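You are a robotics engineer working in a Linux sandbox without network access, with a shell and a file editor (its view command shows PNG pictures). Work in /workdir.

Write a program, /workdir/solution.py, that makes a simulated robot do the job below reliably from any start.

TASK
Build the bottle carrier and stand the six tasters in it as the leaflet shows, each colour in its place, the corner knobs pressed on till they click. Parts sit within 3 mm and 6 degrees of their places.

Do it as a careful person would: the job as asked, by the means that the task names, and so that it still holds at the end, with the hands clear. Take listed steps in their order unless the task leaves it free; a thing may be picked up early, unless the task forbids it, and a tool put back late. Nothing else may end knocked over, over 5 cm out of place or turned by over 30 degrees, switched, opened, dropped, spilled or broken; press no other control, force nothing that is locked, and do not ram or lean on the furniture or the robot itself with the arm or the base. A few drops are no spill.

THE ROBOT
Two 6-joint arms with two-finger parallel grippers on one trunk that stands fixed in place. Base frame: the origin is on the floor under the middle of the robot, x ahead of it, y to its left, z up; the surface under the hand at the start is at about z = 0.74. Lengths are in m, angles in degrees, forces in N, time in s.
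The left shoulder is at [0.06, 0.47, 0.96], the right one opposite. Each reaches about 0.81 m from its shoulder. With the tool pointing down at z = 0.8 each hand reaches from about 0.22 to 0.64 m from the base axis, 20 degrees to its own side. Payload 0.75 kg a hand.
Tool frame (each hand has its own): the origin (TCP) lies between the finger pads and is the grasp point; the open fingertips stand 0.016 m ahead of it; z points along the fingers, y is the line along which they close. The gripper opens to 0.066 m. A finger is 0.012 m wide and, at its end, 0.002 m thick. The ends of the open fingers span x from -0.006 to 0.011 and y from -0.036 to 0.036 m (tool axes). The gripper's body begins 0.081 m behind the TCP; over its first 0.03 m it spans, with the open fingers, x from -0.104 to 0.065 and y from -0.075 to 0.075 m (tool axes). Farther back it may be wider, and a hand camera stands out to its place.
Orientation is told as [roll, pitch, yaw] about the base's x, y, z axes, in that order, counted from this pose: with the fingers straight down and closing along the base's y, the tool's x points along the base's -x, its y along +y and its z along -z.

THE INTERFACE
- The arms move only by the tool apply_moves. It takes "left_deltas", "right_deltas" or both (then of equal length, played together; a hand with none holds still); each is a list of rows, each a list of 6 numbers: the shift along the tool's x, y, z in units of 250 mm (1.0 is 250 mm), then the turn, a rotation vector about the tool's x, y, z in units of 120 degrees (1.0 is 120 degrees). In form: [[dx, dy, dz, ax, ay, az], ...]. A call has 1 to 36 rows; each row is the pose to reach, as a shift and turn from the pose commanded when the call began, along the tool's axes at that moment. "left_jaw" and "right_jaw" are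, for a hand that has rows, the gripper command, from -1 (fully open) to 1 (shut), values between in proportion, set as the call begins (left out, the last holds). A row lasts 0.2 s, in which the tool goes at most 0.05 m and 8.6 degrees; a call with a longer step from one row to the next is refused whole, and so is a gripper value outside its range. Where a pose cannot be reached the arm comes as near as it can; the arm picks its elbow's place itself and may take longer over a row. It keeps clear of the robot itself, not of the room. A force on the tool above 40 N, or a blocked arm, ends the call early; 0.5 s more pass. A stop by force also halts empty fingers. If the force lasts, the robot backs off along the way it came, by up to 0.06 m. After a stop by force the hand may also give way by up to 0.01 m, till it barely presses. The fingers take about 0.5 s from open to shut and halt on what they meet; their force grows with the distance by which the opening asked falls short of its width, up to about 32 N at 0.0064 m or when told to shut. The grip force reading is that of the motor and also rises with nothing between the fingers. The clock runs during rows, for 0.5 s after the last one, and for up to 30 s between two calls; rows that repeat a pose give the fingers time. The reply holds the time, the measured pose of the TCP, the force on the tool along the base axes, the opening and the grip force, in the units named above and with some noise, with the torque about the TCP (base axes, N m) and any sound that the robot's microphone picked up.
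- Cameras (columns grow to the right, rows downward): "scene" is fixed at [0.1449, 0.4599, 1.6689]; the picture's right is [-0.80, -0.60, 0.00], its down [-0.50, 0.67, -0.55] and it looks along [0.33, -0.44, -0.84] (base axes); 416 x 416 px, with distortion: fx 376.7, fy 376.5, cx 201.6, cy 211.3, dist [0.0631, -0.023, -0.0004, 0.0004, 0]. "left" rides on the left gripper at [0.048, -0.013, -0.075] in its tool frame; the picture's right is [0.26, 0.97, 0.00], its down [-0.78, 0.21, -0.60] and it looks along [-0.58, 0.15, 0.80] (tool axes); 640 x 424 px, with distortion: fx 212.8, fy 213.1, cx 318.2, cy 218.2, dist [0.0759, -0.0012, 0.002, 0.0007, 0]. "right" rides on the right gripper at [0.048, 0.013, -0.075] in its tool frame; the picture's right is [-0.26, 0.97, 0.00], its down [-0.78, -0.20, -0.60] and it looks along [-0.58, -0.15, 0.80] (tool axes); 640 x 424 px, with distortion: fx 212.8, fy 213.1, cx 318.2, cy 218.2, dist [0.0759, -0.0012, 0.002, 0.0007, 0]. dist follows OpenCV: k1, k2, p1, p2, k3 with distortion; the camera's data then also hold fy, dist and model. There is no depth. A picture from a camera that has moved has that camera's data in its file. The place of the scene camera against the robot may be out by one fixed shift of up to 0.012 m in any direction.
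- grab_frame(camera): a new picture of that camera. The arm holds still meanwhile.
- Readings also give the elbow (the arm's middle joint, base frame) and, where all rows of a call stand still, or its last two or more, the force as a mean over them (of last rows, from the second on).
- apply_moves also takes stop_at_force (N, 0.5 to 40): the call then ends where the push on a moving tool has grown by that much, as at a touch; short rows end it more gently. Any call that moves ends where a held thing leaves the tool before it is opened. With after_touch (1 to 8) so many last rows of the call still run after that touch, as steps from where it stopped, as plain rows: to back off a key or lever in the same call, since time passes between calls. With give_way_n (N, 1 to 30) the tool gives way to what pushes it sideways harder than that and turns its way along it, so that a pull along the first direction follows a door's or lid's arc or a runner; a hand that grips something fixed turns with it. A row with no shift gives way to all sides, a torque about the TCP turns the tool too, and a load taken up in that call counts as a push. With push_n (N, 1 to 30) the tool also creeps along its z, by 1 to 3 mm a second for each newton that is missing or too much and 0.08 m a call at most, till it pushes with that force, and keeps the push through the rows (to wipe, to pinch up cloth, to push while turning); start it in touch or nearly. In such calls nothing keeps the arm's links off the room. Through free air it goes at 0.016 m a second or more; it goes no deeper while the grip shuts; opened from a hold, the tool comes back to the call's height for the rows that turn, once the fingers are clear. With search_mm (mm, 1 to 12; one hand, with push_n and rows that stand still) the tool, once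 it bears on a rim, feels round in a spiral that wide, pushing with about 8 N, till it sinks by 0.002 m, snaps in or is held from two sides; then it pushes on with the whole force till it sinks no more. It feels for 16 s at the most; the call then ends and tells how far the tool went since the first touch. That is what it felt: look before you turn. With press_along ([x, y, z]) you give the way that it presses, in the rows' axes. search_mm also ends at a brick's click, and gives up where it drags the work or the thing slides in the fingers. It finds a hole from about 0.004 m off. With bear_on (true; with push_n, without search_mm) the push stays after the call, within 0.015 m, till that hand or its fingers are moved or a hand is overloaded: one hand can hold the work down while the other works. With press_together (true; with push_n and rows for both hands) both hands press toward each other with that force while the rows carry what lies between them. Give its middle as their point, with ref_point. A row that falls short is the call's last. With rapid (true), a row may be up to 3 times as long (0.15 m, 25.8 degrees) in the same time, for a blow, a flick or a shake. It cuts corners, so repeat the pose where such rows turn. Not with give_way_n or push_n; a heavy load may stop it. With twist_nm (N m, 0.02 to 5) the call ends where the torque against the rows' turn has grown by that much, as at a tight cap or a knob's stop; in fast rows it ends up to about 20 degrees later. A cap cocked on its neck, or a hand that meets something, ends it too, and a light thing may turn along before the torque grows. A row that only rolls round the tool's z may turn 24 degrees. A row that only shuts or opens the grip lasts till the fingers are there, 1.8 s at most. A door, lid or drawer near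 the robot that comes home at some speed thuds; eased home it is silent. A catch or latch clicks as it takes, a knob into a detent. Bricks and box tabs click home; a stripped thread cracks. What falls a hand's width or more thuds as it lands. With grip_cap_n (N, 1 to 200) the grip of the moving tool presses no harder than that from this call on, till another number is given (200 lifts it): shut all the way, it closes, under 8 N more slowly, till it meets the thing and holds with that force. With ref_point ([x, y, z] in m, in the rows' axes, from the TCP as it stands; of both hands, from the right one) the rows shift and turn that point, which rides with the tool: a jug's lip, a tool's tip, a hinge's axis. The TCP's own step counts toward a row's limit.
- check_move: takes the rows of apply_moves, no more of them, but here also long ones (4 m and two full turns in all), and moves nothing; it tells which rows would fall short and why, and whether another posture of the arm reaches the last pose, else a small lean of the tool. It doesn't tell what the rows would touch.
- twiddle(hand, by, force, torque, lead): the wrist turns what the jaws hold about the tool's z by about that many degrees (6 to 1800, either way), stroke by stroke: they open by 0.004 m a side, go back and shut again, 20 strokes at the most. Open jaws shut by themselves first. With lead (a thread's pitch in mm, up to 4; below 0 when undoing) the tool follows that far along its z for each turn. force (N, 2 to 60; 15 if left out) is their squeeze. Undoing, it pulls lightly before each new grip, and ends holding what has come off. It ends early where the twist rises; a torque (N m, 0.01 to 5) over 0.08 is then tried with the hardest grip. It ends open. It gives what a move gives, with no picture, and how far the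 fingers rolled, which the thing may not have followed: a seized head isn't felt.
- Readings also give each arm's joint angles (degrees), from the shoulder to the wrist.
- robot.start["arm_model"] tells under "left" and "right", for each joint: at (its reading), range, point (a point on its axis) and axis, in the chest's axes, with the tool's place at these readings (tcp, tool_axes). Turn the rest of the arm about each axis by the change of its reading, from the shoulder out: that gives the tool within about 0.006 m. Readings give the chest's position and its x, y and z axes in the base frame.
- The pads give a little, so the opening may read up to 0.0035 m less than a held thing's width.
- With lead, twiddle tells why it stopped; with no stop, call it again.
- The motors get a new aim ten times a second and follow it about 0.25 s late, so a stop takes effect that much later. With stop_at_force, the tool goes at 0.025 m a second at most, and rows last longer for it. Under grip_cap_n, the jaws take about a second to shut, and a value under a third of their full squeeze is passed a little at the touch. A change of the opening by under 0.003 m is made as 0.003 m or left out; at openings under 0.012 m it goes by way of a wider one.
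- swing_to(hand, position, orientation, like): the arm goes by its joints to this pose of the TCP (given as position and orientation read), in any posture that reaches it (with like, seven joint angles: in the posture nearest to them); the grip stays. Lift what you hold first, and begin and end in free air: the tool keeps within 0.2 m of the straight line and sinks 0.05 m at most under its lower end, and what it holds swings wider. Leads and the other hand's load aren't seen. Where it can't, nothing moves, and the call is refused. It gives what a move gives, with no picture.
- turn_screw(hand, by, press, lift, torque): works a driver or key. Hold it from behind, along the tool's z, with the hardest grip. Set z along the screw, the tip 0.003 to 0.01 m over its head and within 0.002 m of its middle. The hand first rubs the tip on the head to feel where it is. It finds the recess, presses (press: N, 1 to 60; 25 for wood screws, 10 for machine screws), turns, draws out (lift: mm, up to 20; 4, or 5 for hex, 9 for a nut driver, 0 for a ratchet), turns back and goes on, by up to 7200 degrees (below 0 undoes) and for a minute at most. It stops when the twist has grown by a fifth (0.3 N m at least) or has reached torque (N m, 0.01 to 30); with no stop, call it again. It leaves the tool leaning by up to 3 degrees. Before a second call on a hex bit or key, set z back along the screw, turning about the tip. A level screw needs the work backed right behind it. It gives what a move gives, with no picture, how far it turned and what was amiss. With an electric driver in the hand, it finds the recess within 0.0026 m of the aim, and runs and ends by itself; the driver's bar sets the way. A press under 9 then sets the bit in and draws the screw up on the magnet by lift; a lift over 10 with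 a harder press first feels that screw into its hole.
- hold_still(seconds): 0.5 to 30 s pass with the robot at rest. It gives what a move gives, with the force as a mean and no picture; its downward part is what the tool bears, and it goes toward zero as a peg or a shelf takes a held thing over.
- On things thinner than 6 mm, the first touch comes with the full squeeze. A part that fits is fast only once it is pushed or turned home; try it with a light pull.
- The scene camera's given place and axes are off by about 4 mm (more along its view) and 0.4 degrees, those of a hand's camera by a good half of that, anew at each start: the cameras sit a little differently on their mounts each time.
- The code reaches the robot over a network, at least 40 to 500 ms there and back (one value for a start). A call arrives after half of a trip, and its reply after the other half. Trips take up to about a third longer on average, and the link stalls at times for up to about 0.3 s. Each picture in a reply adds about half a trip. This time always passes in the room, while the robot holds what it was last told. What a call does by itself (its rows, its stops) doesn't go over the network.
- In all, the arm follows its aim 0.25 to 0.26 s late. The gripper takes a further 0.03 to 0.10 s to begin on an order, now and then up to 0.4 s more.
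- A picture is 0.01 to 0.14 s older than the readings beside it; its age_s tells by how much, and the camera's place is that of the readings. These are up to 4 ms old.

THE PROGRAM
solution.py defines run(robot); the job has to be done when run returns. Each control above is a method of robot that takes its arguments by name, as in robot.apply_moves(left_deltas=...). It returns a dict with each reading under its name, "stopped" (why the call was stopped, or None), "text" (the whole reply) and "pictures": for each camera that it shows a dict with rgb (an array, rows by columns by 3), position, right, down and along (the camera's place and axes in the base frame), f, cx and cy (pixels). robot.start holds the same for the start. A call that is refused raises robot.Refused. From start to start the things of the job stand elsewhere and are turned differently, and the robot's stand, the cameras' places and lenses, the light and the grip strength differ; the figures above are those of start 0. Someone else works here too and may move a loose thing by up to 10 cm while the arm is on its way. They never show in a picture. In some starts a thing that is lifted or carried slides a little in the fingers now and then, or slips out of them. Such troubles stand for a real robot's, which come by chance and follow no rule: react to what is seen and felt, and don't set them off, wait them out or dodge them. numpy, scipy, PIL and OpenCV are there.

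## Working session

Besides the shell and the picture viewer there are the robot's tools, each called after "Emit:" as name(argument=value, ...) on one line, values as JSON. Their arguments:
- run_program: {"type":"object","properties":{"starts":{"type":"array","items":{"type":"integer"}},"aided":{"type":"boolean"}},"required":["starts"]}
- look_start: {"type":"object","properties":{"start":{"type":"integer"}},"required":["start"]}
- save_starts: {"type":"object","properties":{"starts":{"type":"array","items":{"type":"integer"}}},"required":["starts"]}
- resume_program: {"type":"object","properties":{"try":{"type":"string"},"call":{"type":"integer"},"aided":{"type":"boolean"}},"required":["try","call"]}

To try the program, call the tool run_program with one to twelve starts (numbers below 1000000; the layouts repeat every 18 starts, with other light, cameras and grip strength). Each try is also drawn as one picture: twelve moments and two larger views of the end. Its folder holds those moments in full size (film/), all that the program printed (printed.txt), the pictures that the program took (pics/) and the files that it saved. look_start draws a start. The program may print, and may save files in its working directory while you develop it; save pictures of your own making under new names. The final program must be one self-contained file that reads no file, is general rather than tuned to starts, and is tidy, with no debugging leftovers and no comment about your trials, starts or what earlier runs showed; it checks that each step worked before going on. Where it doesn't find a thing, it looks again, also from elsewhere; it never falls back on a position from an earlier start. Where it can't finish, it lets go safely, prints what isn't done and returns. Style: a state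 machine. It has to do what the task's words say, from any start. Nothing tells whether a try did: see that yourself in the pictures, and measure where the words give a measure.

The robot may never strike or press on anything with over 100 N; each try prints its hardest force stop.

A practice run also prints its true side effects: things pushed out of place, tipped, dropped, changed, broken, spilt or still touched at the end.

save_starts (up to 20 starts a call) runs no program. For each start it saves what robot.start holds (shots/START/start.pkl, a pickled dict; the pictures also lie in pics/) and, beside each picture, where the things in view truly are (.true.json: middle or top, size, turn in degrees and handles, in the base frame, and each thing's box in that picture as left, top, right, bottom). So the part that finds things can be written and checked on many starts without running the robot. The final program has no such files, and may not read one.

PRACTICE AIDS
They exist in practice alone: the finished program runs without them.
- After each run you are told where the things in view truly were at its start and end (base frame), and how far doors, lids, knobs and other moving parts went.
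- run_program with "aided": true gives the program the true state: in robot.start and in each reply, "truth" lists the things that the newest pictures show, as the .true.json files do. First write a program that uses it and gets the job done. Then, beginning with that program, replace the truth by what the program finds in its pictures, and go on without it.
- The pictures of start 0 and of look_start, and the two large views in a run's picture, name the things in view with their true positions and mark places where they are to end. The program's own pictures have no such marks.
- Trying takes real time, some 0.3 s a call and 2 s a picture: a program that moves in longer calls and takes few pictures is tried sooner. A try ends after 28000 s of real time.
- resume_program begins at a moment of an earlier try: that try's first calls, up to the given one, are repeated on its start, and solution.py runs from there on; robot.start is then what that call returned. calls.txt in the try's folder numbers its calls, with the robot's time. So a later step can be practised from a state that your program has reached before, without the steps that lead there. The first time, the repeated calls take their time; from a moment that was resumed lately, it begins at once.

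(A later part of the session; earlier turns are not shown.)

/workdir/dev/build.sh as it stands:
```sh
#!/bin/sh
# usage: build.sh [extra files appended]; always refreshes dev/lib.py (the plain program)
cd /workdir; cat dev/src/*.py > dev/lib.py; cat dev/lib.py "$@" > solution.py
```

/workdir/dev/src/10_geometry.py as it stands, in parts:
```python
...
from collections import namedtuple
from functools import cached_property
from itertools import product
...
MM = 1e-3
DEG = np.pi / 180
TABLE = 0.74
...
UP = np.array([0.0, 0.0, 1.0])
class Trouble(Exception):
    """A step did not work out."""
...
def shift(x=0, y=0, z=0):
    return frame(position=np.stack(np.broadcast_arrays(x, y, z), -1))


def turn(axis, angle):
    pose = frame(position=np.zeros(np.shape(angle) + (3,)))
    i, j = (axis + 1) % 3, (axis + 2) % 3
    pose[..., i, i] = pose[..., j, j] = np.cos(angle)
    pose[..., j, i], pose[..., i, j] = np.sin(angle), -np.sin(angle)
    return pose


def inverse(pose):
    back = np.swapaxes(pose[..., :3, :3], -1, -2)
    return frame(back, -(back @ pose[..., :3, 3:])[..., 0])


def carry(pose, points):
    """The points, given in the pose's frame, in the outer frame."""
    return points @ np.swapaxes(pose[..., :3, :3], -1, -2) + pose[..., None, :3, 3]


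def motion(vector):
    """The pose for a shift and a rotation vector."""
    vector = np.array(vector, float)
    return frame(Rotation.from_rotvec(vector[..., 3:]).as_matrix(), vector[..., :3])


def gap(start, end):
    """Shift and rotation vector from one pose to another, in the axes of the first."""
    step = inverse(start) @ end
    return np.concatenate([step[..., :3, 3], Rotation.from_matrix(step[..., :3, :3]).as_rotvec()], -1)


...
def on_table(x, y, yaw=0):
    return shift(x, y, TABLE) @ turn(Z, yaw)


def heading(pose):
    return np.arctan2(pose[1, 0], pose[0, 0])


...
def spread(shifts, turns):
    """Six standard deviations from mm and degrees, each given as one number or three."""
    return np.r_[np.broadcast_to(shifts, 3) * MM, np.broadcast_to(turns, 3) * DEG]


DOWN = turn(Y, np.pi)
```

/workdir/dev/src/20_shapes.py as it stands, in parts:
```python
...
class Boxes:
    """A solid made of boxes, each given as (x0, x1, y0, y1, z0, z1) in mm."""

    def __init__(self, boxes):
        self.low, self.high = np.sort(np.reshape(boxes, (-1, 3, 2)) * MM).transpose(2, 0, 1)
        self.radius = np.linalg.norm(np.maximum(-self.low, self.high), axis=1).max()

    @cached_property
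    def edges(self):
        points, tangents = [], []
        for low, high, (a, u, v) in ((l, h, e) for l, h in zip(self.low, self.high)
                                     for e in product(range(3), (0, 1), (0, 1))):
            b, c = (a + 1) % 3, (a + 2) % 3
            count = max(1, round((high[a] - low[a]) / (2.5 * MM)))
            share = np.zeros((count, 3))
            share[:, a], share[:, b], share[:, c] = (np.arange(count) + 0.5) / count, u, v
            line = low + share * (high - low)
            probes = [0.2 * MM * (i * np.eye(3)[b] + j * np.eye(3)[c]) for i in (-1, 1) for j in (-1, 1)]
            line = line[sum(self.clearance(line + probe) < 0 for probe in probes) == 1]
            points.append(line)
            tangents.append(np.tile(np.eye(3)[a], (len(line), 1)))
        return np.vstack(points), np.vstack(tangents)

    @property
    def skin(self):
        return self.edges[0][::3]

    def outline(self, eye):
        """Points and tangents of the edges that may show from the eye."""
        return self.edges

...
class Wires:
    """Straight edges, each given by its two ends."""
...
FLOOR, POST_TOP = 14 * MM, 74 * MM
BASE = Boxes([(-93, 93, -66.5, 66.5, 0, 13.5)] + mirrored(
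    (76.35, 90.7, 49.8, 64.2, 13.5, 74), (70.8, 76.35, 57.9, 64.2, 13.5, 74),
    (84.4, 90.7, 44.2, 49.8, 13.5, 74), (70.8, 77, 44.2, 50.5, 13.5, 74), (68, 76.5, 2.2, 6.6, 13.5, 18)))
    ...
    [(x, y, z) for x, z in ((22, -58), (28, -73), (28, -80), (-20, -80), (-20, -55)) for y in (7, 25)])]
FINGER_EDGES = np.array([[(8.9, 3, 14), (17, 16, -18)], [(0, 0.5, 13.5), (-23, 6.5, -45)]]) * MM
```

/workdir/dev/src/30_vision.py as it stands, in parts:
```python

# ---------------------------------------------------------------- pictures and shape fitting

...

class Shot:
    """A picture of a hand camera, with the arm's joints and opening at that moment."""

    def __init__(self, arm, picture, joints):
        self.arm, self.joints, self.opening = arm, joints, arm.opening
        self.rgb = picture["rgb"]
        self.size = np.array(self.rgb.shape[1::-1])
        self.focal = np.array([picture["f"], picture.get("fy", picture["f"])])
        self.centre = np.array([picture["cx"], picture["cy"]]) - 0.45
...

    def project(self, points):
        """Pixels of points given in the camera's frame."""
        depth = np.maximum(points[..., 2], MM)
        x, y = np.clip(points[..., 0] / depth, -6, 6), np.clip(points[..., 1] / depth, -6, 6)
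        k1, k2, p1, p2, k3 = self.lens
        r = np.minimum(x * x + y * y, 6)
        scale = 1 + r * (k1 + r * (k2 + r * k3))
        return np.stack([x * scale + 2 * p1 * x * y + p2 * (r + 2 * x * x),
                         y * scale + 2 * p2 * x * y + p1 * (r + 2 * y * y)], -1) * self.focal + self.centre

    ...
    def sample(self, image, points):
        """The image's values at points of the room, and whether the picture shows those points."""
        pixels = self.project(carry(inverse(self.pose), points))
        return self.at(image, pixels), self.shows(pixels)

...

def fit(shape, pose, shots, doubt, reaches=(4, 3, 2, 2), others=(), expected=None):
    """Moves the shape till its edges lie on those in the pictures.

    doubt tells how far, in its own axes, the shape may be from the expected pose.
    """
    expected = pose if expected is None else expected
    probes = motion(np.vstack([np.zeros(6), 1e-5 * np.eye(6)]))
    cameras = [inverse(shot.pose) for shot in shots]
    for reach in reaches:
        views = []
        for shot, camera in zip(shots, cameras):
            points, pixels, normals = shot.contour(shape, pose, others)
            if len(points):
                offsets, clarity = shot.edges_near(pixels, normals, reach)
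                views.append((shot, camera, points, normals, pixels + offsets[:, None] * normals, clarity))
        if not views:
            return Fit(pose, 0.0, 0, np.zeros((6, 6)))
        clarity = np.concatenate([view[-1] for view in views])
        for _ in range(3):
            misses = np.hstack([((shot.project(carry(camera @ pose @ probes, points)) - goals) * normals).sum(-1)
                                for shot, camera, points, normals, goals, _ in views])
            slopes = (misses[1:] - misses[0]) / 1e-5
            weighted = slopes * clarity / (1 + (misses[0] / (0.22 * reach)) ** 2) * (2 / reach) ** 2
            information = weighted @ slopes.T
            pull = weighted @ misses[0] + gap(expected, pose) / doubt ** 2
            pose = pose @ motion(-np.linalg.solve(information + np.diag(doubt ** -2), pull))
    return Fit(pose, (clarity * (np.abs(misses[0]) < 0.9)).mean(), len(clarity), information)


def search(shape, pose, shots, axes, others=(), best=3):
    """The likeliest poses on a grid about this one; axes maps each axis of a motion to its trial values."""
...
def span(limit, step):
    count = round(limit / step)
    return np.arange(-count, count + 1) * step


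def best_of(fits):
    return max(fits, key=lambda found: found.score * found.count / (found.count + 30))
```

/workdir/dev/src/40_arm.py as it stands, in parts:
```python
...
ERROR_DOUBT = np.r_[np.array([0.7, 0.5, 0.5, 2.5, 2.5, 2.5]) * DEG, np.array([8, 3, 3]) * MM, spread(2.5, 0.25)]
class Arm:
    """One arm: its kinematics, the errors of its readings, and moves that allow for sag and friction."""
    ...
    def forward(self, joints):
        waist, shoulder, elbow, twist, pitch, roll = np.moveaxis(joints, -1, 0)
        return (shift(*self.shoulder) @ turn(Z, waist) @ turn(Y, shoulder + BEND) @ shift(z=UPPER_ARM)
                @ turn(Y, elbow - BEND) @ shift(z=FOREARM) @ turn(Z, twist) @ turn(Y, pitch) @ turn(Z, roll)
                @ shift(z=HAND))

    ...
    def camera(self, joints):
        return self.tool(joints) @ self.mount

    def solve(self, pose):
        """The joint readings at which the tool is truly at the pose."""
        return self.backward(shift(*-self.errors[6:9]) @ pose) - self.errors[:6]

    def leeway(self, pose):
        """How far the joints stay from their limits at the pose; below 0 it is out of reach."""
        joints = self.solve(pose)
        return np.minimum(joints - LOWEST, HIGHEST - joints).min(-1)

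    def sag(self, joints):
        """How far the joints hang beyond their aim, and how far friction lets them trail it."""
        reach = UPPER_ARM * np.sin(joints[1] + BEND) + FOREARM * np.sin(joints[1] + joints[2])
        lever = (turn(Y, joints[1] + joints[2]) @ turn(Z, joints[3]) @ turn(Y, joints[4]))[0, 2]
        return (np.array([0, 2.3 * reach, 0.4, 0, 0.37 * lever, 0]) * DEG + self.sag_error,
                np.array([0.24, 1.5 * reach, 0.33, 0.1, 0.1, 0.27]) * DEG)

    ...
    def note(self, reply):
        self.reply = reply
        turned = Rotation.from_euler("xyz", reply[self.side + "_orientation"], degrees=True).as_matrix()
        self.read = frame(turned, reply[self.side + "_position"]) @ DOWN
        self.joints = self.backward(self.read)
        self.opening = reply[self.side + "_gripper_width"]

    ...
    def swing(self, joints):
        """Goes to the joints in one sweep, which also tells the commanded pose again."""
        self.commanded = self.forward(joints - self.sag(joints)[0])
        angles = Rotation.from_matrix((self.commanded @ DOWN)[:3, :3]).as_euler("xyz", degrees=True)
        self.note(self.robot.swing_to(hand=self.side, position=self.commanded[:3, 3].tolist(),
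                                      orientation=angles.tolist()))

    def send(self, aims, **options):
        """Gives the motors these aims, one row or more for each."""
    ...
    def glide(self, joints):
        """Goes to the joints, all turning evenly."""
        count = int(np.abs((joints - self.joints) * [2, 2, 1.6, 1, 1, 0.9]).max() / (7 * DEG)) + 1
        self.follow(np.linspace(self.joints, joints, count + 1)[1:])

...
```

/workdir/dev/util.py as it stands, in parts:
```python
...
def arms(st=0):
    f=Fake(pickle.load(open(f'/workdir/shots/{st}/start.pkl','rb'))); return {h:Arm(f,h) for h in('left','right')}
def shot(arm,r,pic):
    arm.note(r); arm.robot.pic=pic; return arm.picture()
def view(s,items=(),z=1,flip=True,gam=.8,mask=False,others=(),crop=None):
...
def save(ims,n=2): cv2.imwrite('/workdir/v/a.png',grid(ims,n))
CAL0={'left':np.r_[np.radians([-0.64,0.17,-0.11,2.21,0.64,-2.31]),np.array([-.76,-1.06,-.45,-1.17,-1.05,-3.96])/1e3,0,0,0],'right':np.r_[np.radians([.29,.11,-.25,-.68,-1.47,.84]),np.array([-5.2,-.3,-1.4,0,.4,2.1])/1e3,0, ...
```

```bash
cd /workdir && python3 - <<'E'
import re
p='dev/src/20_shapes.py'; s=open(p).read()
s=s.replace("[[(8.9, 3, 14), (17, 16, -18)], [(0, 0.5, 13.5), (-23, 6.5, -45)]]","[[(9.28, 3.36, 14), (15.91, 16.6, -18)], [(-2.14, 0.21, 13.5), (-23.07, 6, -45)]]")
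open(p,'w').write(s)
p='dev/src/30_vision.py'; s=open(p).read()
s=s.replace('''    def project(self, points):''','''    @cached_property
    def colours(self):
        """Masks of the colours that matter, judged against the table's grey."""
        rgb = cv2.GaussianBlur(self.rgb.astype(np.float32), (0, 0), 0.7) + 1
        seen, shown = self.sample(rgb, table_grid(0.01))
        grey = seen[shown & (seen.min(-1) > 0.8 * seen.max(-1)) & (seen.max(-1) > 100)]
        white = np.median(grey, axis=0) if len(grey) > 40 else np.full(3, 190)
        hue, saturation, value = cv2.split(cv2.cvtColor(rgb / white.astype(np.float32), cv2.COLOR_RGB2HSV))
        return {"red": ((hue < 11) | (hue > 330)) & (saturation > 0.33) & (value > 0.3),
                "yellow": (hue > 37) & (hue < 60) & (saturation > 0.55) & (value > 0.5),
                "green": (hue >= 60) & (hue < 160) & (saturation > 0.33) & (value > 0.3),
                "base": (hue > 13) & (hue < 34) & (saturation > 0.24) & (saturation < 0.7) & (value > 0.62),
                "dark": (value < 0.5) & (saturation < 0.4),
                "table": (saturation < 0.13) & (value > 0.55)}

    def project(self, points):''')
s=s.replace('''class Shot:''','''def table_grid(step, height=0.0):
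    """Points over the part of the table that the arms can work on, as rows along x and columns along y."""
    x, y = np.meshgrid(np.arange(0.16, 0.82, step), np.arange(-0.56, 0.62, step), indexing="ij")
    return np.stack([x, y, np.full_like(x, TABLE + height)], -1)


class Shot:''')
open(p,'w').write(s)
E
dev/build.sh; cat >> dev/util.py <<'E'
def classes(s):
    im=np.zeros(s.rgb.shape,np.uint8)+40
    for n,c in dict(table=(200,200,200),dark=(255,0,0),base=(0,110,220),red=(0,0,255),yellow=(0,255,255),green=(0,200,0)).items(): im[s.colours[n]]=c
    im[~s.free]=0
    return np.ascontiguousarray(im[::-1,::-1])
E
cat > dev/c1.py <<'E'
from util import *
ims=[]
for st in range(18):
    a=arms(st)['right']; s=shot(a,a.robot.start,a.robot.start['pictures']['right'])
    im=cv2.resize(classes(s)[100:,60:580],None,fx=.8,fy=.8,interpolation=cv2.INTER_AREA); cv2.putText(im,str(st),(5,20),0,.7,(255,255,0),2); ims.append(im)
save(ims,3)
E
python3 dev/c1.py
```

```text
(no output)
```

View /workdir/v/a.png

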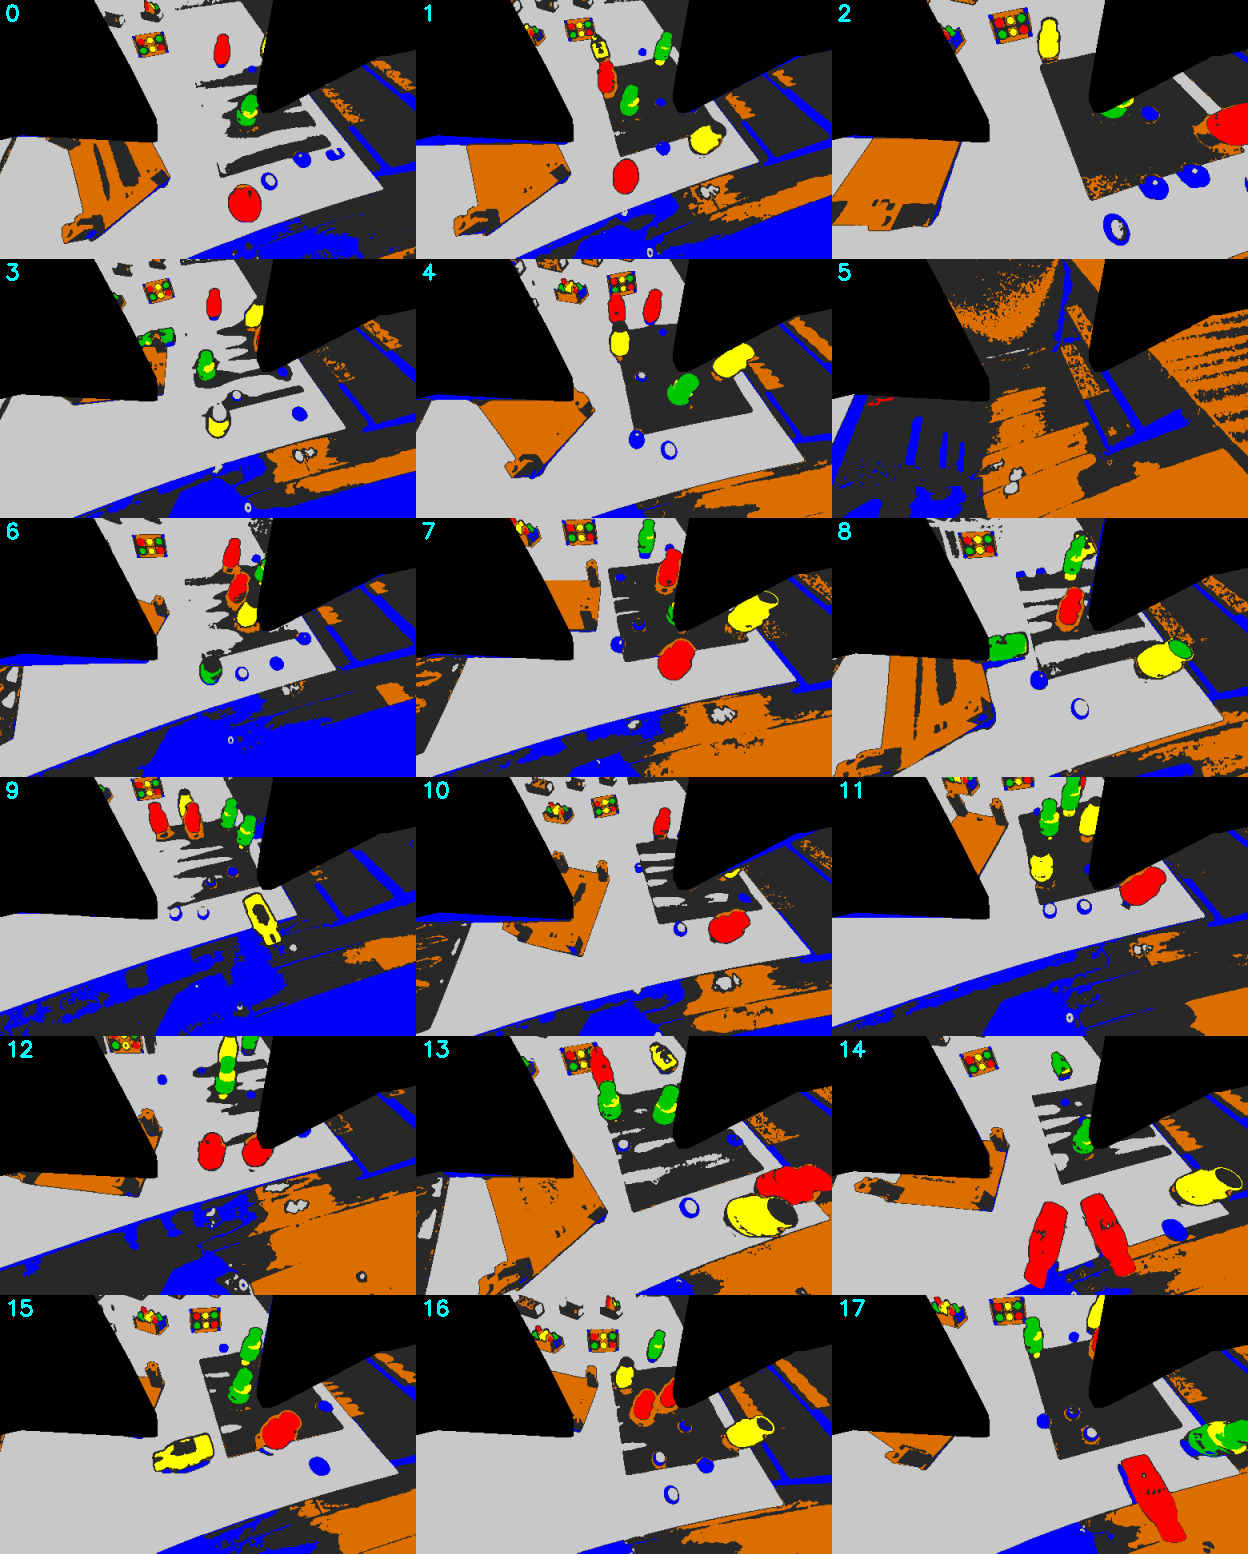

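```bash
cd /workdir && python3 - <<'E'
p='dev/src/30_vision.py'; s=open(p).read()
s=s.replace('''"table": (saturation < 0.13) & (value > 0.55)}''','''"table": (saturation < np.interp(value, (0.8, 1.05), (0.13, 0.06))) & (value > 0.55)}''')
s=s.replace('''def table_grid(''','''def table_grid(''')
s=s.replace('''def fit(shape, pose,''','''def share(shots, colour, points):
    """For each point, in what share of the pictures that show it it has the colour, and how many show it."""
    samples = [shot.sample(shot.colours[colour], points) for shot in shots]
    count = sum(shown.astype(int) for _, shown in samples)
    return sum((hit & shown).astype(int) for hit, shown in samples) / np.maximum(count, 1), count


def fit(shape, pose,''')
open(p,'w').write(s)
p='dev/src/40_arm.py'; s=open(p).read()
s=s.replace('''        self.commanded = self.forward(joints - self.sag(joints)[0])
        angles = Rotation.from_matrix((self.commanded @ DOWN)[:3, :3]).as_euler("xyz", degrees=True)
        self.note(self.robot.swing_to(hand=self.side, position=self.commanded[:3, 3].tolist(),
                                      orientation=angles.tolist()))
''','''        self.commanded = self.forward(joints - self.sag(joints)[0])
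        angles = Rotation.from_matrix((self.commanded @ DOWN)[:3, :3]).as_euler("xyz", degrees=True)
        posture = np.insert(joints / DEG * [-self.sign, 1, 1, -self.sign, 1, -self.sign], 2, 0)
        self.note(self.robot.swing_to(hand=self.side, position=self.commanded[:3, 3].tolist(),
                                      orientation=angles.tolist(), like=posture.tolist()))
''')
s=s.replace('''    def sag(self, joints):''','''    def viewpoint(self, point, away, yaw, lean=0, sway=0):
        """A tool pose that points at the point from that far away, leaning outward no more than the reach asks."""
        outward = np.arctan2(*(point - self.shoulder)[1::-1])
        roll = np.clip((yaw - outward + np.pi) % (2 * np.pi) - np.pi, -150 * DEG, 150 * DEG)
        poses = (shift(*point) @ turn(Z, outward) @ turn(Y, -np.linspace(lean, 60 * DEG, 25)) @ turn(X, sway)
                 @ turn(Z, roll) @ DOWN @ shift(z=-away))
        reachable = np.flatnonzero(self.leeway(poses) > 3 * DEG)
        return poses[reachable[0]] if len(reachable) else None

    def sag(self, joints):''')
open(p,'w').write(s)
E
cat > dev/src/50_calibration.py <<'E'

# ---------------------------------------------------------------- calibration

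Sighting = namedtuple("Sighting", "arm joints seen weight spot")


def weight_of(information, floor):
    """The matrix that turns an error of a fitted pose into standard deviations."""
    return np.linalg.cholesky(np.linalg.inv(np.linalg.inv(information + np.eye(6)) + np.diag(floor ** 2))).T


class Calibration:
    """Estimates the errors of both arms from the fingers and the base as their cameras see them."""

    def __init__(self, arms):
        self.arms, self.fingers, self.sightings, self.spots = arms, {}, [], []

    def see_fingers(self, shots):
        """Finds the fingers in the mean of some pictures, where they stand out against a blurred room."""
        mean = copy(shots[0])
        mean.light, mean.free = np.mean([shot.light for shot in shots], axis=0), np.ones(mean.rgb.shape[:2], bool)
        edges = FINGER_EDGES + [0, mean.opening / 2, 0]
        shape = Wires(np.vstack([edges, edges * [1, -1, 1]]))
        found = best_of(fit(shape, mean.tool @ shift(x, y), [mean], spread(5, 0.4), (12, 8, 5, 3, 2, 2))
                        for x, y in product(span(4 * MM, 4 * MM), repeat=2))
        if found.score < 0.6:
            raise Trouble(f"the {mean.arm.side} camera doesn't show its fingers clearly")
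        mount = inverse(found.pose) @ mean.pose
        self.fingers[mean.arm] = mount, weight_of(found.information, spread(0.15, 0.05))
        mean.arm.errors[9:] = gap(mean.arm.seat, mount)

    def new_spot(self, pose):
        """From now on the base stands near this pose."""
        self.spots.append([pose[0, 3], pose[1, 3], heading(pose)])

    @property
    def base(self):
        return on_table(*self.spots[-1])

    def see_base(self, shot, found):
        pose = min((found.pose, found.pose @ turn(Z, np.pi)), key=lambda p: np.abs(gap(self.base, p)[5]))
        flip = np.kron(np.eye(2), (inverse(pose) @ found.pose)[:3, :3])
        self.sightings.append(Sighting(shot.arm, shot.joints, inverse(shot.pose) @ pose,
                                       weight_of(flip @ found.information @ flip, spread(0.35, 0.15)),
                                       len(self.spots) - 1))

    def update(self):
        """Solves for the errors and for where the base stood; drops sightings that don't agree with the rest."""
        start = np.r_[np.ravel([arm.errors for arm in self.arms]), np.ravel(self.spots)]
        scale = np.r_[ERROR_DOUBT, ERROR_DOUBT, np.tile([5 * MM, 5 * MM, DEG], len(self.spots))]
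        misses = self.misses(least_squares(self.misses, start, x_scale=scale, loss="soft_l1", f_scale=1.5).x)
        worst = np.linalg.norm(misses[:6 * len(self.sightings)].reshape(-1, 6), axis=1)
        if worst.max() > 12:
            del self.sightings[worst.argmax()]
            self.update()

    def misses(self, values):
        for arm, errors in zip(self.arms, values[:30].reshape(2, 15)):
            arm.errors = errors.copy()
        self.spots = values[30:].reshape(-1, 3).tolist()
        rows = np.zeros((len(self.sightings), 6))
        for arm in self.arms:
            own = [i for i, sighting in enumerate(self.sightings) if sighting.arm is arm]
            if own:
                joints, seen, weight, spot = map(np.array, zip(*(self.sightings[i][1:] for i in own)))
                errors = gap(arm.camera(joints) @ seen, on_table(*np.array(self.spots)[spot].T))
                rows[own] = (weight @ errors[..., None])[..., 0]
        fingers = [weight @ gap(inverse(mount), inverse(arm.mount)) for arm, (mount, weight) in self.fingers.items()]
        return np.r_[rows.ravel(), np.ravel(fingers), values[:30] / np.tile(ERROR_DOUBT, 2)]

E
cat > dev/src/60_finding.py <<'E'

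# ---------------------------------------------------------------- finding things

def peaks(merit, size, count):
    """Indices of the highest local maxima."""
    tops = np.argwhere(merit >= ndimage.maximum_filter(merit, size))
    return tops[np.argsort(-merit[tuple(tops.T)])[:count]]


def base_guesses(shots, count=3):
    """Poses at which a patch of the base's colour and size stands out from its surroundings."""
    step = 5 * MM
    grid = table_grid(step, FLOOR)
    colour, seen = share(shots, "base", grid)
    evidence = ((2 * colour - 1) * (seen > 0)).astype(np.float32)
    x, y = np.meshgrid(span(0.145, step), span(0.145, step), indexing="ij")
    yaws = np.arange(0, np.pi, 5 * DEG)
    merit = []
    for yaw in yaws:
        out = np.maximum(np.abs(x * np.cos(yaw) + y * np.sin(yaw)) - BASE.high[0, 0],
                         np.abs(y * np.cos(yaw) - x * np.sin(yaw)) - BASE.high[0, 1])
        merit.append(cv2.filter2D(evidence, -1, (out < 0) - 0.6 * ((out > 0) & (out < 0.025)),
                                  borderType=cv2.BORDER_CONSTANT))
    return [on_table(*grid[i, j, :2], yaws[k]) for k, i, j in peaks(np.array(merit), (7, 9, 9), count)]


def fit_base_loosely(shot, guesses):
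    """The base in one picture of a camera whose pose may be off by some degrees."""
    doubt, fits = spread(20, 5), []
    for guess in guesses:
        for tilt in ((0, 0), (1, 1), (1, -1), (-1, 1), (-1, -1)):
            start = guess @ motion(np.r_[0, 0, 0, np.multiply(tilt, 2.5 * DEG), 0])
            fits.append(fit(BASE, start, [shot], doubt, (12, 8, 6, 4, 3, 2, 2)))
            if fits[-1].score > 0.72 and fits[-1].count > 200:
                return fits[-1]
    return best_of(fits)

E
sed -i 's/^from functools import cached_property/from copy import copy\nfrom functools import cached_property/' dev/src/10_geometry.py
dev/build.sh; cat > dev/c2.py <<'E'
from util import *
for st in (0,10):
    L=pickle.load(open(f'runs/008_start{st}/log.pkl','rb')); A=arms(st); C=Calibration(list(A.values())); 
    S={h:[shot(A[h],l[3],l[4]) for l in L[1:] if l[0]==h][:12] for h in A}; del L
    for h in A: t=time.time(); C.see_fingers(S[h][:6]); print(h,A[h].errors[9:]*U,time.time()-t)
    g=base_guesses(S['left'][:6]); print([(x[:2,3],heading(x)/DEG) for x in g]); C.new_spot(g[0])
    for h in A:
        o=[]
        for s in S[h]:
            t=time.time(); f=fit_base_loosely(s,base_guesses([s],1)+[C.base]); t1=time.time()
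            if f.score>.55 and f.count>150: C.see_base(s,f); C.update()
            o.append((f.score,f.count,t1-t,time.time()-t1))
        print(np.array(o).T); e=A[h].errors; print(e[:6]/DEG,e[6:9]*1e3,e[9:]*U,np.array(C.spots)*[1e3,1e3,57.3])
    m=C.misses(np.r_[np.ravel([a.errors for a in C.arms]),np.ravel(C.spots)]); print(np.linalg.norm(m[:6*len(C.sightings)].reshape(-1,6),axis=1))
E
python3 dev/c2.py
```

```text
left [-1.38 -1.2  -3.82  0.03 -0.04 -0.05] 0.11150479316711426
right [-0.15 -0.38  2.57  0.   -0.19  0.08] 0.09686851501464844
[(array([0.41, 0.04]), np.float64(20.0)), (array([0.41, 0.04]), np.float64(175.0)), (array([0.2 , 0.53]), np.float64(94.99999999999999))]
[[   0.94    0.89    0.94    0.95    0.93    0.94    0.9     0.9     0.94    0.72    0.72    0.94]
 [ 562.   1006.    541.    878.    716.    683.    595.    736.    695.    698.    689.    755.  ]
 [   0.61    0.17    0.14    0.16    0.14    0.15    0.45    0.44    0.45    0.26    0.16    0.39]
 [   0.24    0.12    0.08    0.07    0.07    0.06    0.06    0.06    0.06    0.06    0.13    0.06]]
[-0.    0.03 -0.2   2.25  0.65 -2.31] [-0.    0.   -1.48] [-1.26 -1.3  -3.74 -0.02 -0.11 -0.07] [[423.57  47.86  22.68]]
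[[  0.61   0.88   0.73   0.75   0.92   0.93   0.91   0.86   0.91   0.91   0.89   0.74]
 [572.   480.   798.   558.   836.   868.   724.   893.   557.   983.   706.   546.  ]
 [  0.56   0.34   0.33   0.15   0.22   0.16   0.23   0.17   0.15   0.5    0.15   0.19]
 [  0.34   0.41   0.17   0.14   0.14   0.12   0.12   0.1    0.12   0.1    0.1    0.1 ]]
[ 0.47  0.04 -0.22 -0.61 -1.47  0.57] [-0.74  0.03 -0.2 ] [-0.08 -0.33  2.65  0.02 -0.17  0.08] [[421.68  45.57  22.31]]
[ 1.25  2.2   3.36  1.86  1.95  3.02  1.64  1.13  1.75  7.18  2.35  1.42  9.94  3.42  1.31  0.86  0.89  1.75  1.14  1.45  1.15 10.1 ]
left [-1.4  -0.38 -0.12 -0.16 -0.09  0.08] 0.08240509033203125
right [ 2.27  1.8   3.53 -0.11  0.01 -0.04] 0.0826101303100586
[(array([0.43, 0.06]), np.float64(155.0)), (array([0.43, 0.06]), np.float64(0.0)), (array([ 0.22, -0.45]), np.float64(84.99999999999999))]
[[  0.87   0.92   0.94   0.9    0.87   0.91   0.88   0.86   0.88   0.83   0.89   0.89]
 [595.   843.   625.   811.   878.   563.   686.   883.   948.   874.   821.   538.  ]
 [  0.59   0.15   0.14   0.15   0.15   0.13   0.16   0.17   0.17   0.17   0.16   0.15]
 [  0.18   0.1    0.07   0.07   0.07   0.06   0.06   0.06   0.06   0.06   0.06   0.06]]
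[ 0.    0.28 -0.43 -2.36 -3.59  0.34] [-0.    0.    0.31] [-1.43 -0.43  0.02 -0.26 -0.12  0.04] [[433.16  28.23 155.23]]
[[   0.87    0.86    0.88    0.86    0.92    0.93    0.89    0.88    0.88    0.94    0.87    0.93]
 [ 468.    991.    824.    353.    718.    361.    828.    710.    659.    760.   1082.    844.  ]
 [   0.22    0.17    0.16    0.45    0.26    0.43    0.3     0.16    0.16    0.16    0.18    0.17]
 [   0.3     0.12    0.14    0.12    0.14    0.1     0.1     0.12    0.1     0.1     0.1     0.11]]
[-0.13  0.11  0.23 -1.88 -0.91 -3.44] [ 0.24 -1.01  1.3 ] [ 2.4   1.96  3.57 -0.12  0.   -0.03] [[433.68  29.93 155.32]]
[2.11 1.31 2.85 1.42 1.94 1.23 3.6  1.45 1.96 2.06 1.63 0.85 1.14 0.71 1.18 3.87 1.2  5.42 1.36 0.84 3.82 1.45 1.8  1.35]
```

```bash
cd /workdir && sed -i 's/fits\[-1\].score > 0.72 and/fits[-1].score > 0.84 and/' dev/src/60_finding.py && dev/build.sh && cat > dev/r1.py <<'E'
from util import *
A=arms(); a=A['left']; a.errors=CAL0['left'].copy()
L=pickle.load(open('runs/008_start0/log.pkl','rb')); S=[shot(a,l[3],l[4]) for l in L[25:37]]
L=pickle.load(open('runs/009_start0/log.pkl','rb')); S+=[shot(a,l[2],l[3]) for l in L[5:]]; print([l[0] for l in L[5:]])
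pickle.dump(S,open('dev/rackshots.pkl','wb'))
save([view(s) for s in (S[0],S[3],S[12],S[13],S[18],S[19])])
E
python3 dev/r1.py
```

```text
['end pre', 'end grip', 'end up', 'end over', 'end side', 'end low', 'slat pre', 'slat grip', 'slat up', 'slat over', 'slat side', 'slat low']
```

View /workdir/v/a.png

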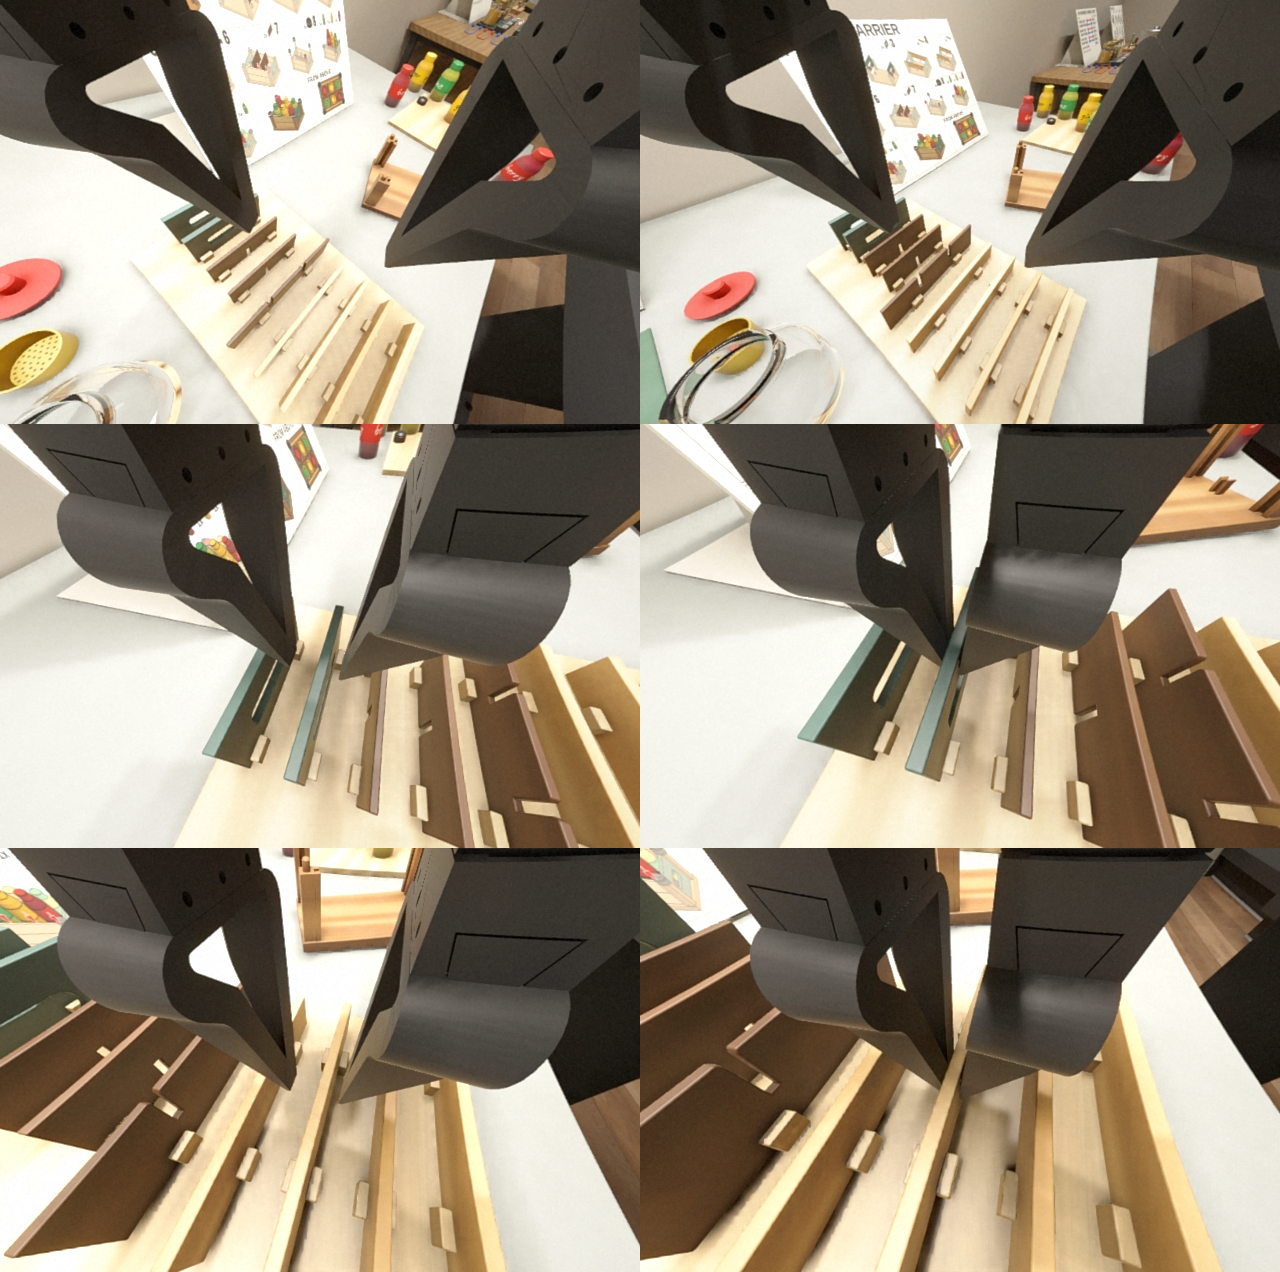

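```bash
cd /workdir && cat > dev/r2.py <<'E'
from util import *
S=pickle.load(open('dev/rackshots.pkl','rb'))
kinds=[(151,6,30)]*4+[(153,4,44)]+[(100,4,44)]*2+[(98,6,60)]*2
RACK=Boxes([(-l/2,l/2,(k-4)*36-t/2,(k-4)*36+t/2,10,10+h) for k,(l,t,h) in enumerate(kinds)])
O=on_table(.476,.3365,-np.pi/2)
F=[]
for s in S[:13]:
    c=search(RACK,O,[s],{0:span(.006,.0015),1:span(.006,.001)}); f=best_of(fit(RACK,p,[s],spread(3,1),(3,2,2)) for p in c); F.append(f); print(round(f.score,2),f.count,gap(O,f.pose)*U)
def face(s,P,w=.09,h0=-.005,h1=.075):
    x,z=np.meshgrid(np.arange(-w,w,.0003),np.arange(h1,h0,-.0003)); G=np.stack([x,0*x,z],-1)
    uv=s.project(carry(inverse(s.pose)@P,G)).astype(np.float32); im=cv2.remap(np.ascontiguousarray(s.rgb[...,::-1]),uv,None,cv2.INTER_CUBIC); im=(255*(im/255.)**.7).astype(np.uint8)
    for v in np.arange(-w,w,.01): k=int(round((v+w)/.0003)); im[::3,k]=(0,255,0) if abs(v)<1e-6 else (255,200,0)
    for v in np.arange(0,h1,.01): k=int(round((h1-v)/.0003)); im[k,::3]=(255,200,0)
    return im
ims=[]
for k,t in((0,6),(3,6),(4,4),(5,4),(7,6)):
    def merit(i):
        e=(inverse(F[i].pose)@S[i].pose)[:3,3]-[0,(k-4)*.036,.03]; pts=carry(F[i].pose,np.array([[x,(k-4)*.036,.02] for x in(-.06,-.03,0,.03,.06)]))
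        return S[i].sample(S[i].free,pts)[1].mean()**3*abs(e[1])/np.linalg.norm(e)**2*(abs(e[1])/e[2]<.8)*(F[i].score>.5)
    for i in sorted(range(13),key=merit)[-2:]:
        e=(inverse(F[i].pose)@S[i].pose)[:3,3]; sg=np.sign(e[1]-(k-4)*.036)
        ims.append(face(S[i],F[i].pose@shift(y=(k-4)*.036+sg*t/2000)))
save(ims)
E
python3 dev/r2.py
```

```text
0.94 1363 [-1.75 -2.03 -1.31 -0.14  0.04 -0.15]
0.95 1659 [-1.82 -2.45 -1.31  0.01  0.   -0.15]
0.93 1177 [-0.5  -1.5  -0.96  0.19 -0.22 -0.26]
0.92 1556 [-1.37 -1.99 -1.02  0.07  0.06 -0.03]
0.93 1537 [-0.75 -1.71 -1.07 -0.03 -0.09 -0.1 ]
0.92 1173 [-0.84 -1.85 -0.63  0.12  0.2  -0.07]
0.9 990 [-1.32 -2.55 -0.96 -0.11 -0.3  -0.21]
0.94 1294 [-0.21 -3.54 -1.02 -0.04  0.2  -0.19]
0.95 1362 [-1.12 -3.12 -1.02 -0.32 -0.16 -0.11]
0.94 383 [-2.59 -2.86 -1.23 -0.21  0.32 -0.34]
0.93 1275 [-1.46 -3.5  -1.43 -0.28  0.01 -0.13]
0.93 1412 [-0.71 -3.51 -1.04 -0.4  -0.11 -0.05]
0.88 770 [-1.31 -2.51 -1.65  0.24 -0.01 -0.18]
```

View /workdir/v/a.png

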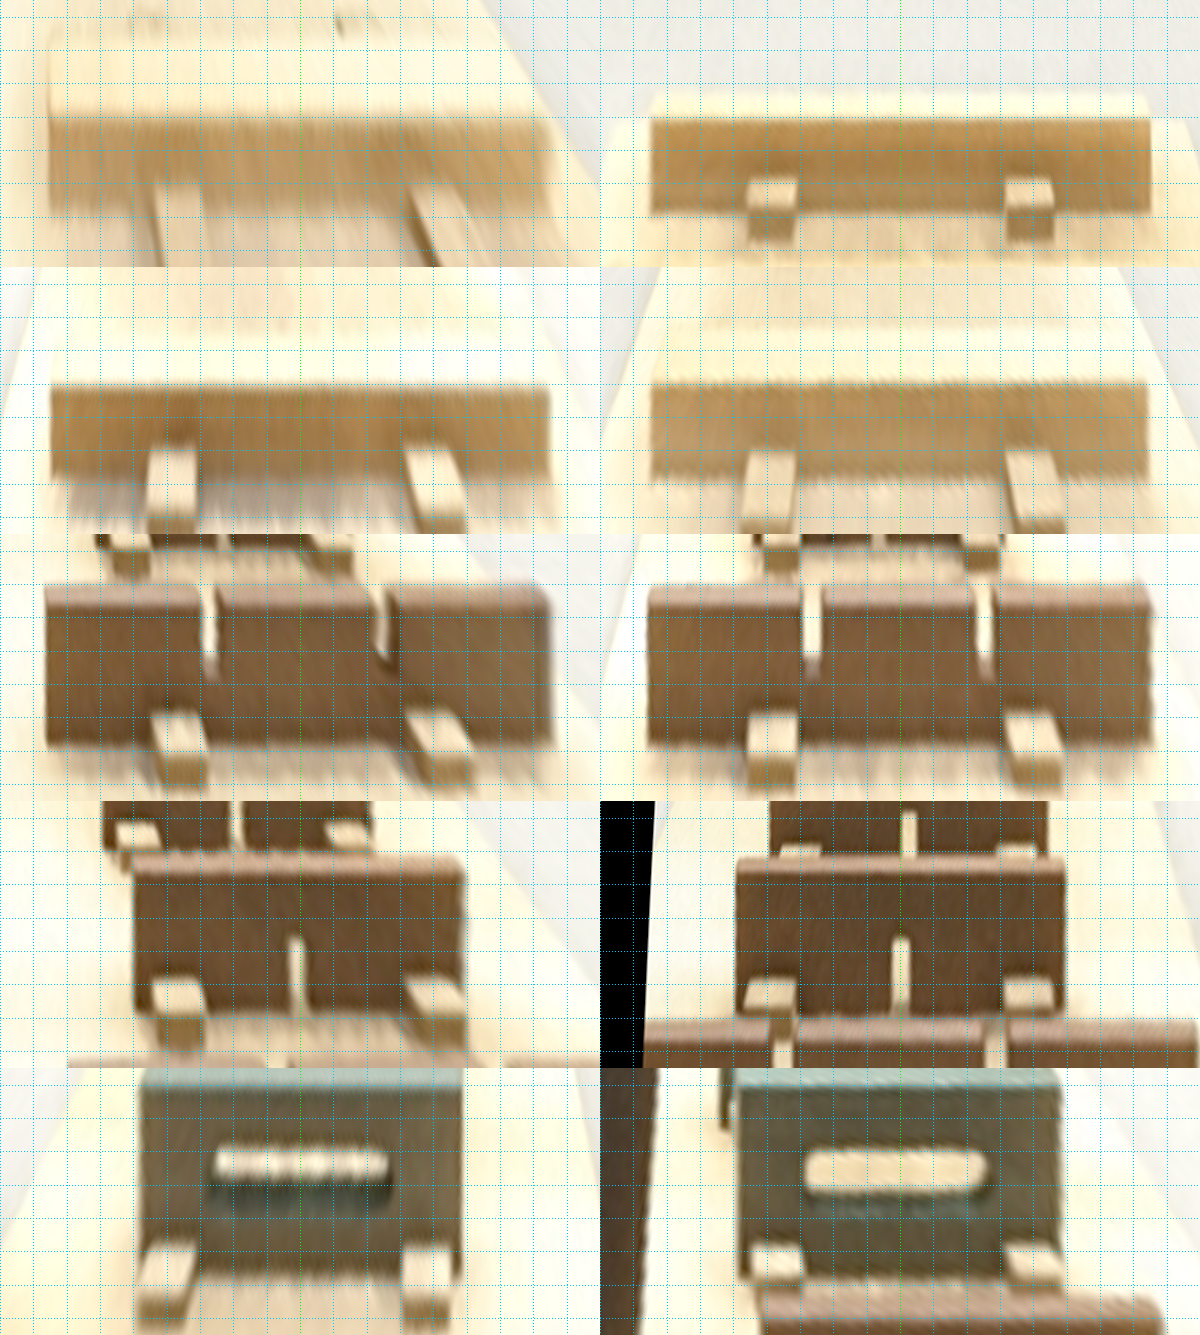

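```bash
cd /workdir
cat > dev/src/80_job.py <<'E'

# ---------------------------------------------------------------- the job

# Points of the table to look at, as (x, y, yaw of the hand in degrees).
SURVEY = {"left": [(0.35, 0.33, 0), (0.56, 0.33, 0), (0.48, 0.36, -90), (0.50, 0.14, -90), (0.55, 0.10, -10),
                   (0.34, 0.10, -10)],
          "right": [(0.32, -0.27, 0), (0.47, -0.27, 0), (0.62, -0.27, 0), (0.56, -0.37, 90), (0.38, -0.37, 70),
                    (0.47, -0.20, 90), (0.56, -0.08, 100), (0.33, -0.06, 10), (0.40, -0.12, -80)]}
# Views of the base that exercise the wrist, as (distance, yaw from outward, lean, sway), the last three in degrees.
GAUGING = [(0.20, 0, 0, 0), (0.16, 75, 0, 15), (0.17, 145, 10, 0), (0.14, 20, 30, -15), (0.16, -75, 0, -15),
           (0.14, -130, 10, 10)]


class Job:
    """The state machine: each state is a method that returns the next one."""

    def __init__(self, robot):
        self.left, self.right = self.arms = [Arm(robot, "left"), Arm(robot, "right")]
        self.calibration = Calibration(self.arms)
        self.shots = {}

    def park(self, arm):
        arm.glide(arm.solve(shift(0.24, arm.shoulder[1], 1.04) @ DOWN))

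    def look(self, arm, point, away, yaw, lean=0, sway=0):
        """A picture of the point, or None where the arm can't reach such a view."""
        pose = arm.viewpoint(np.asarray(point), away, yaw, lean, sway)
        if pose is None or pose[2, 3] < 0.875:
            return None
        arm.glide(arm.solve(pose))
        return arm.picture()

    def survey(self, arm):
        shots = [self.look(arm, (x, y, TABLE), 0.25, yaw * DEG) for x, y, yaw in SURVEY[arm.side]]
        return [shot for shot in shots if shot]

    def gauge(self, arm, shots):
        """Calibrates the arm on the base, with some close views and the given pictures."""
        calibration, close = self.calibration, []
        for away, yaw, lean, sway in GAUGING:
            middle = calibration.base[:3, 3] + 0.03 * UP
            outward = np.arctan2(*(middle - arm.shoulder)[1::-1])
            shot = self.look(arm, middle, away, outward + yaw * DEG, lean * DEG, sway * DEG)
            if shot:
                close.append(shot)
                found = fit_base_loosely(shot, [calibration.base] + base_guesses([shot], 1))
                if found.score > 0.75 and found.count > 150:
                    calibration.see_base(shot, found)
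                    calibration.update()
        calibration.sightings = [sighting for sighting in calibration.sightings if sighting.arm is not arm]
        for shot in close + shots:
            found = fit(BASE, calibration.base, [shot], spread(4, 1), (5, 3, 2, 2))
            if found.score > 0.75 and found.count > 150:
                calibration.see_base(shot, found)
        calibration.update()
        return close

    def start(self):
        for arm in self.arms:
            arm.swing(arm.solve(shift(0.24, arm.shoulder[1], 1.04) @ DOWN))
        for arm in self.arms:
            shots = self.survey(arm)
            self.calibration.see_fingers(shots)
            if not self.calibration.spots:
                self.calibration.new_spot(base_guesses(shots)[0])
            self.shots[arm] = shots + self.gauge(arm, shots)
            self.park(arm)

E
cat > dev/hook.py <<'E'

import pickle, time, traceback
np.set_printoptions(precision=2, suppress=True, linewidth=200)
LOG = {'shots': [], 'marks': []}
U = np.array([1e3]*3+[57.296]*3)
_picture = Arm.picture
def picture(self):
    s = _picture(self); s.number = len(LOG['shots'])
    LOG['shots'].append((self.side, s.joints, s.opening, self.errors.copy(), self.reply['t']))
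    return s
Arm.picture = picture
def dump(job=None):
    if job is not None:
        LOG['errors'] = {a.side: a.errors for a in job.arms}; LOG['spots'] = job.calibration.spots
    pickle.dump(LOG, open('log.pkl', 'wb'))
E
cat >> dev/util.py <<'E'
def rundir(n,st=None):
    ds=sorted(glob.glob('/workdir/runs/*'))
    if n in(None,'-'): n=int(ds[-1].split('/')[-1][:3])
    return [d for d in ds if int(d.split('/')[-1][:3])==int(n) and (st is None or d.endswith(f'start{st}'))][0]
class Run:
    def __init__(s,n=None,st=None,final=True):
        s.d=rundir(n,st); s.log=pickle.load(open(s.d+'/log.pkl','rb')); s.arms=arms(0); s.final=final
        s.files=[f for f in sorted(glob.glob(s.d+'/pics/*.png'),key=lambda f:int(f.split('/')[-1].split('_')[0])) if '/000_' not in f and 'scene' not in f][-len(s.log['shots']):]
        for h,e in s.log.get('errors',{}).items(): s.arms[h].errors=e
    def __len__(s): return len(s.log['shots'])
    def __getitem__(s,i):
        h,q,w,e,t=s.log['shots'][i]; f=s.files[i]; p=json.load(open(f[:-3]+'json')); p['rgb']=np.ascontiguousarray(cv2.imread(f)[...,::-1]); a=s.arms[h]
        if not s.final: a=copy(a); a.errors=e
        a.opening=w; sh=Shot(a,p,q); sh.number=i; return sh
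    def of(s,h): return [s[i] for i in range(len(s)) if s.log['shots'][i][0]==h]
def truth(st):
    o={}
    for f in glob.glob(f'/workdir/shots/{st%18}/pics/*.true.json'):
        for t in json.load(open(f))['things']: o[(t['name'],tuple(t['centre']))]=t
    return list(o.values())
E
cat > dev/x_survey.py <<'E'
def run(robot):
    job=Job(robot)
    try: job.start()
    except Exception: print(traceback.format_exc()[-600:])
    C=job.calibration; m=C.misses(np.r_[np.ravel([a.errors for a in C.arms]),np.ravel(C.spots)])
    print([sum(s.arm is a for s in C.sightings) for a in job.arms],np.linalg.norm(m[:6*len(C.sightings)].reshape(-1,6),axis=1).max().round(1),np.array(C.spots)*[1e3,1e3,57.3])
    dump(job)
E
dev/build.sh dev/hook.py dev/x_survey.py; cat runs/011_start0/pics/005_right.json
```

```text
{"position": [0.3033, -0.2409, 0.9953], "right": [0.255, 0.9668, -0.0172], "down": [0.7926, -0.1988, 0.5765], "along": [0.5539, -0.1606, -0.8169], "f": 212.8, "cx": 318.2, "cy": 218.2, "fy": 213.1, "dist": [0.0759, -0.0012, 0.002, 0.0007, 0], "model": "radial", "age_s": 0.081}
```

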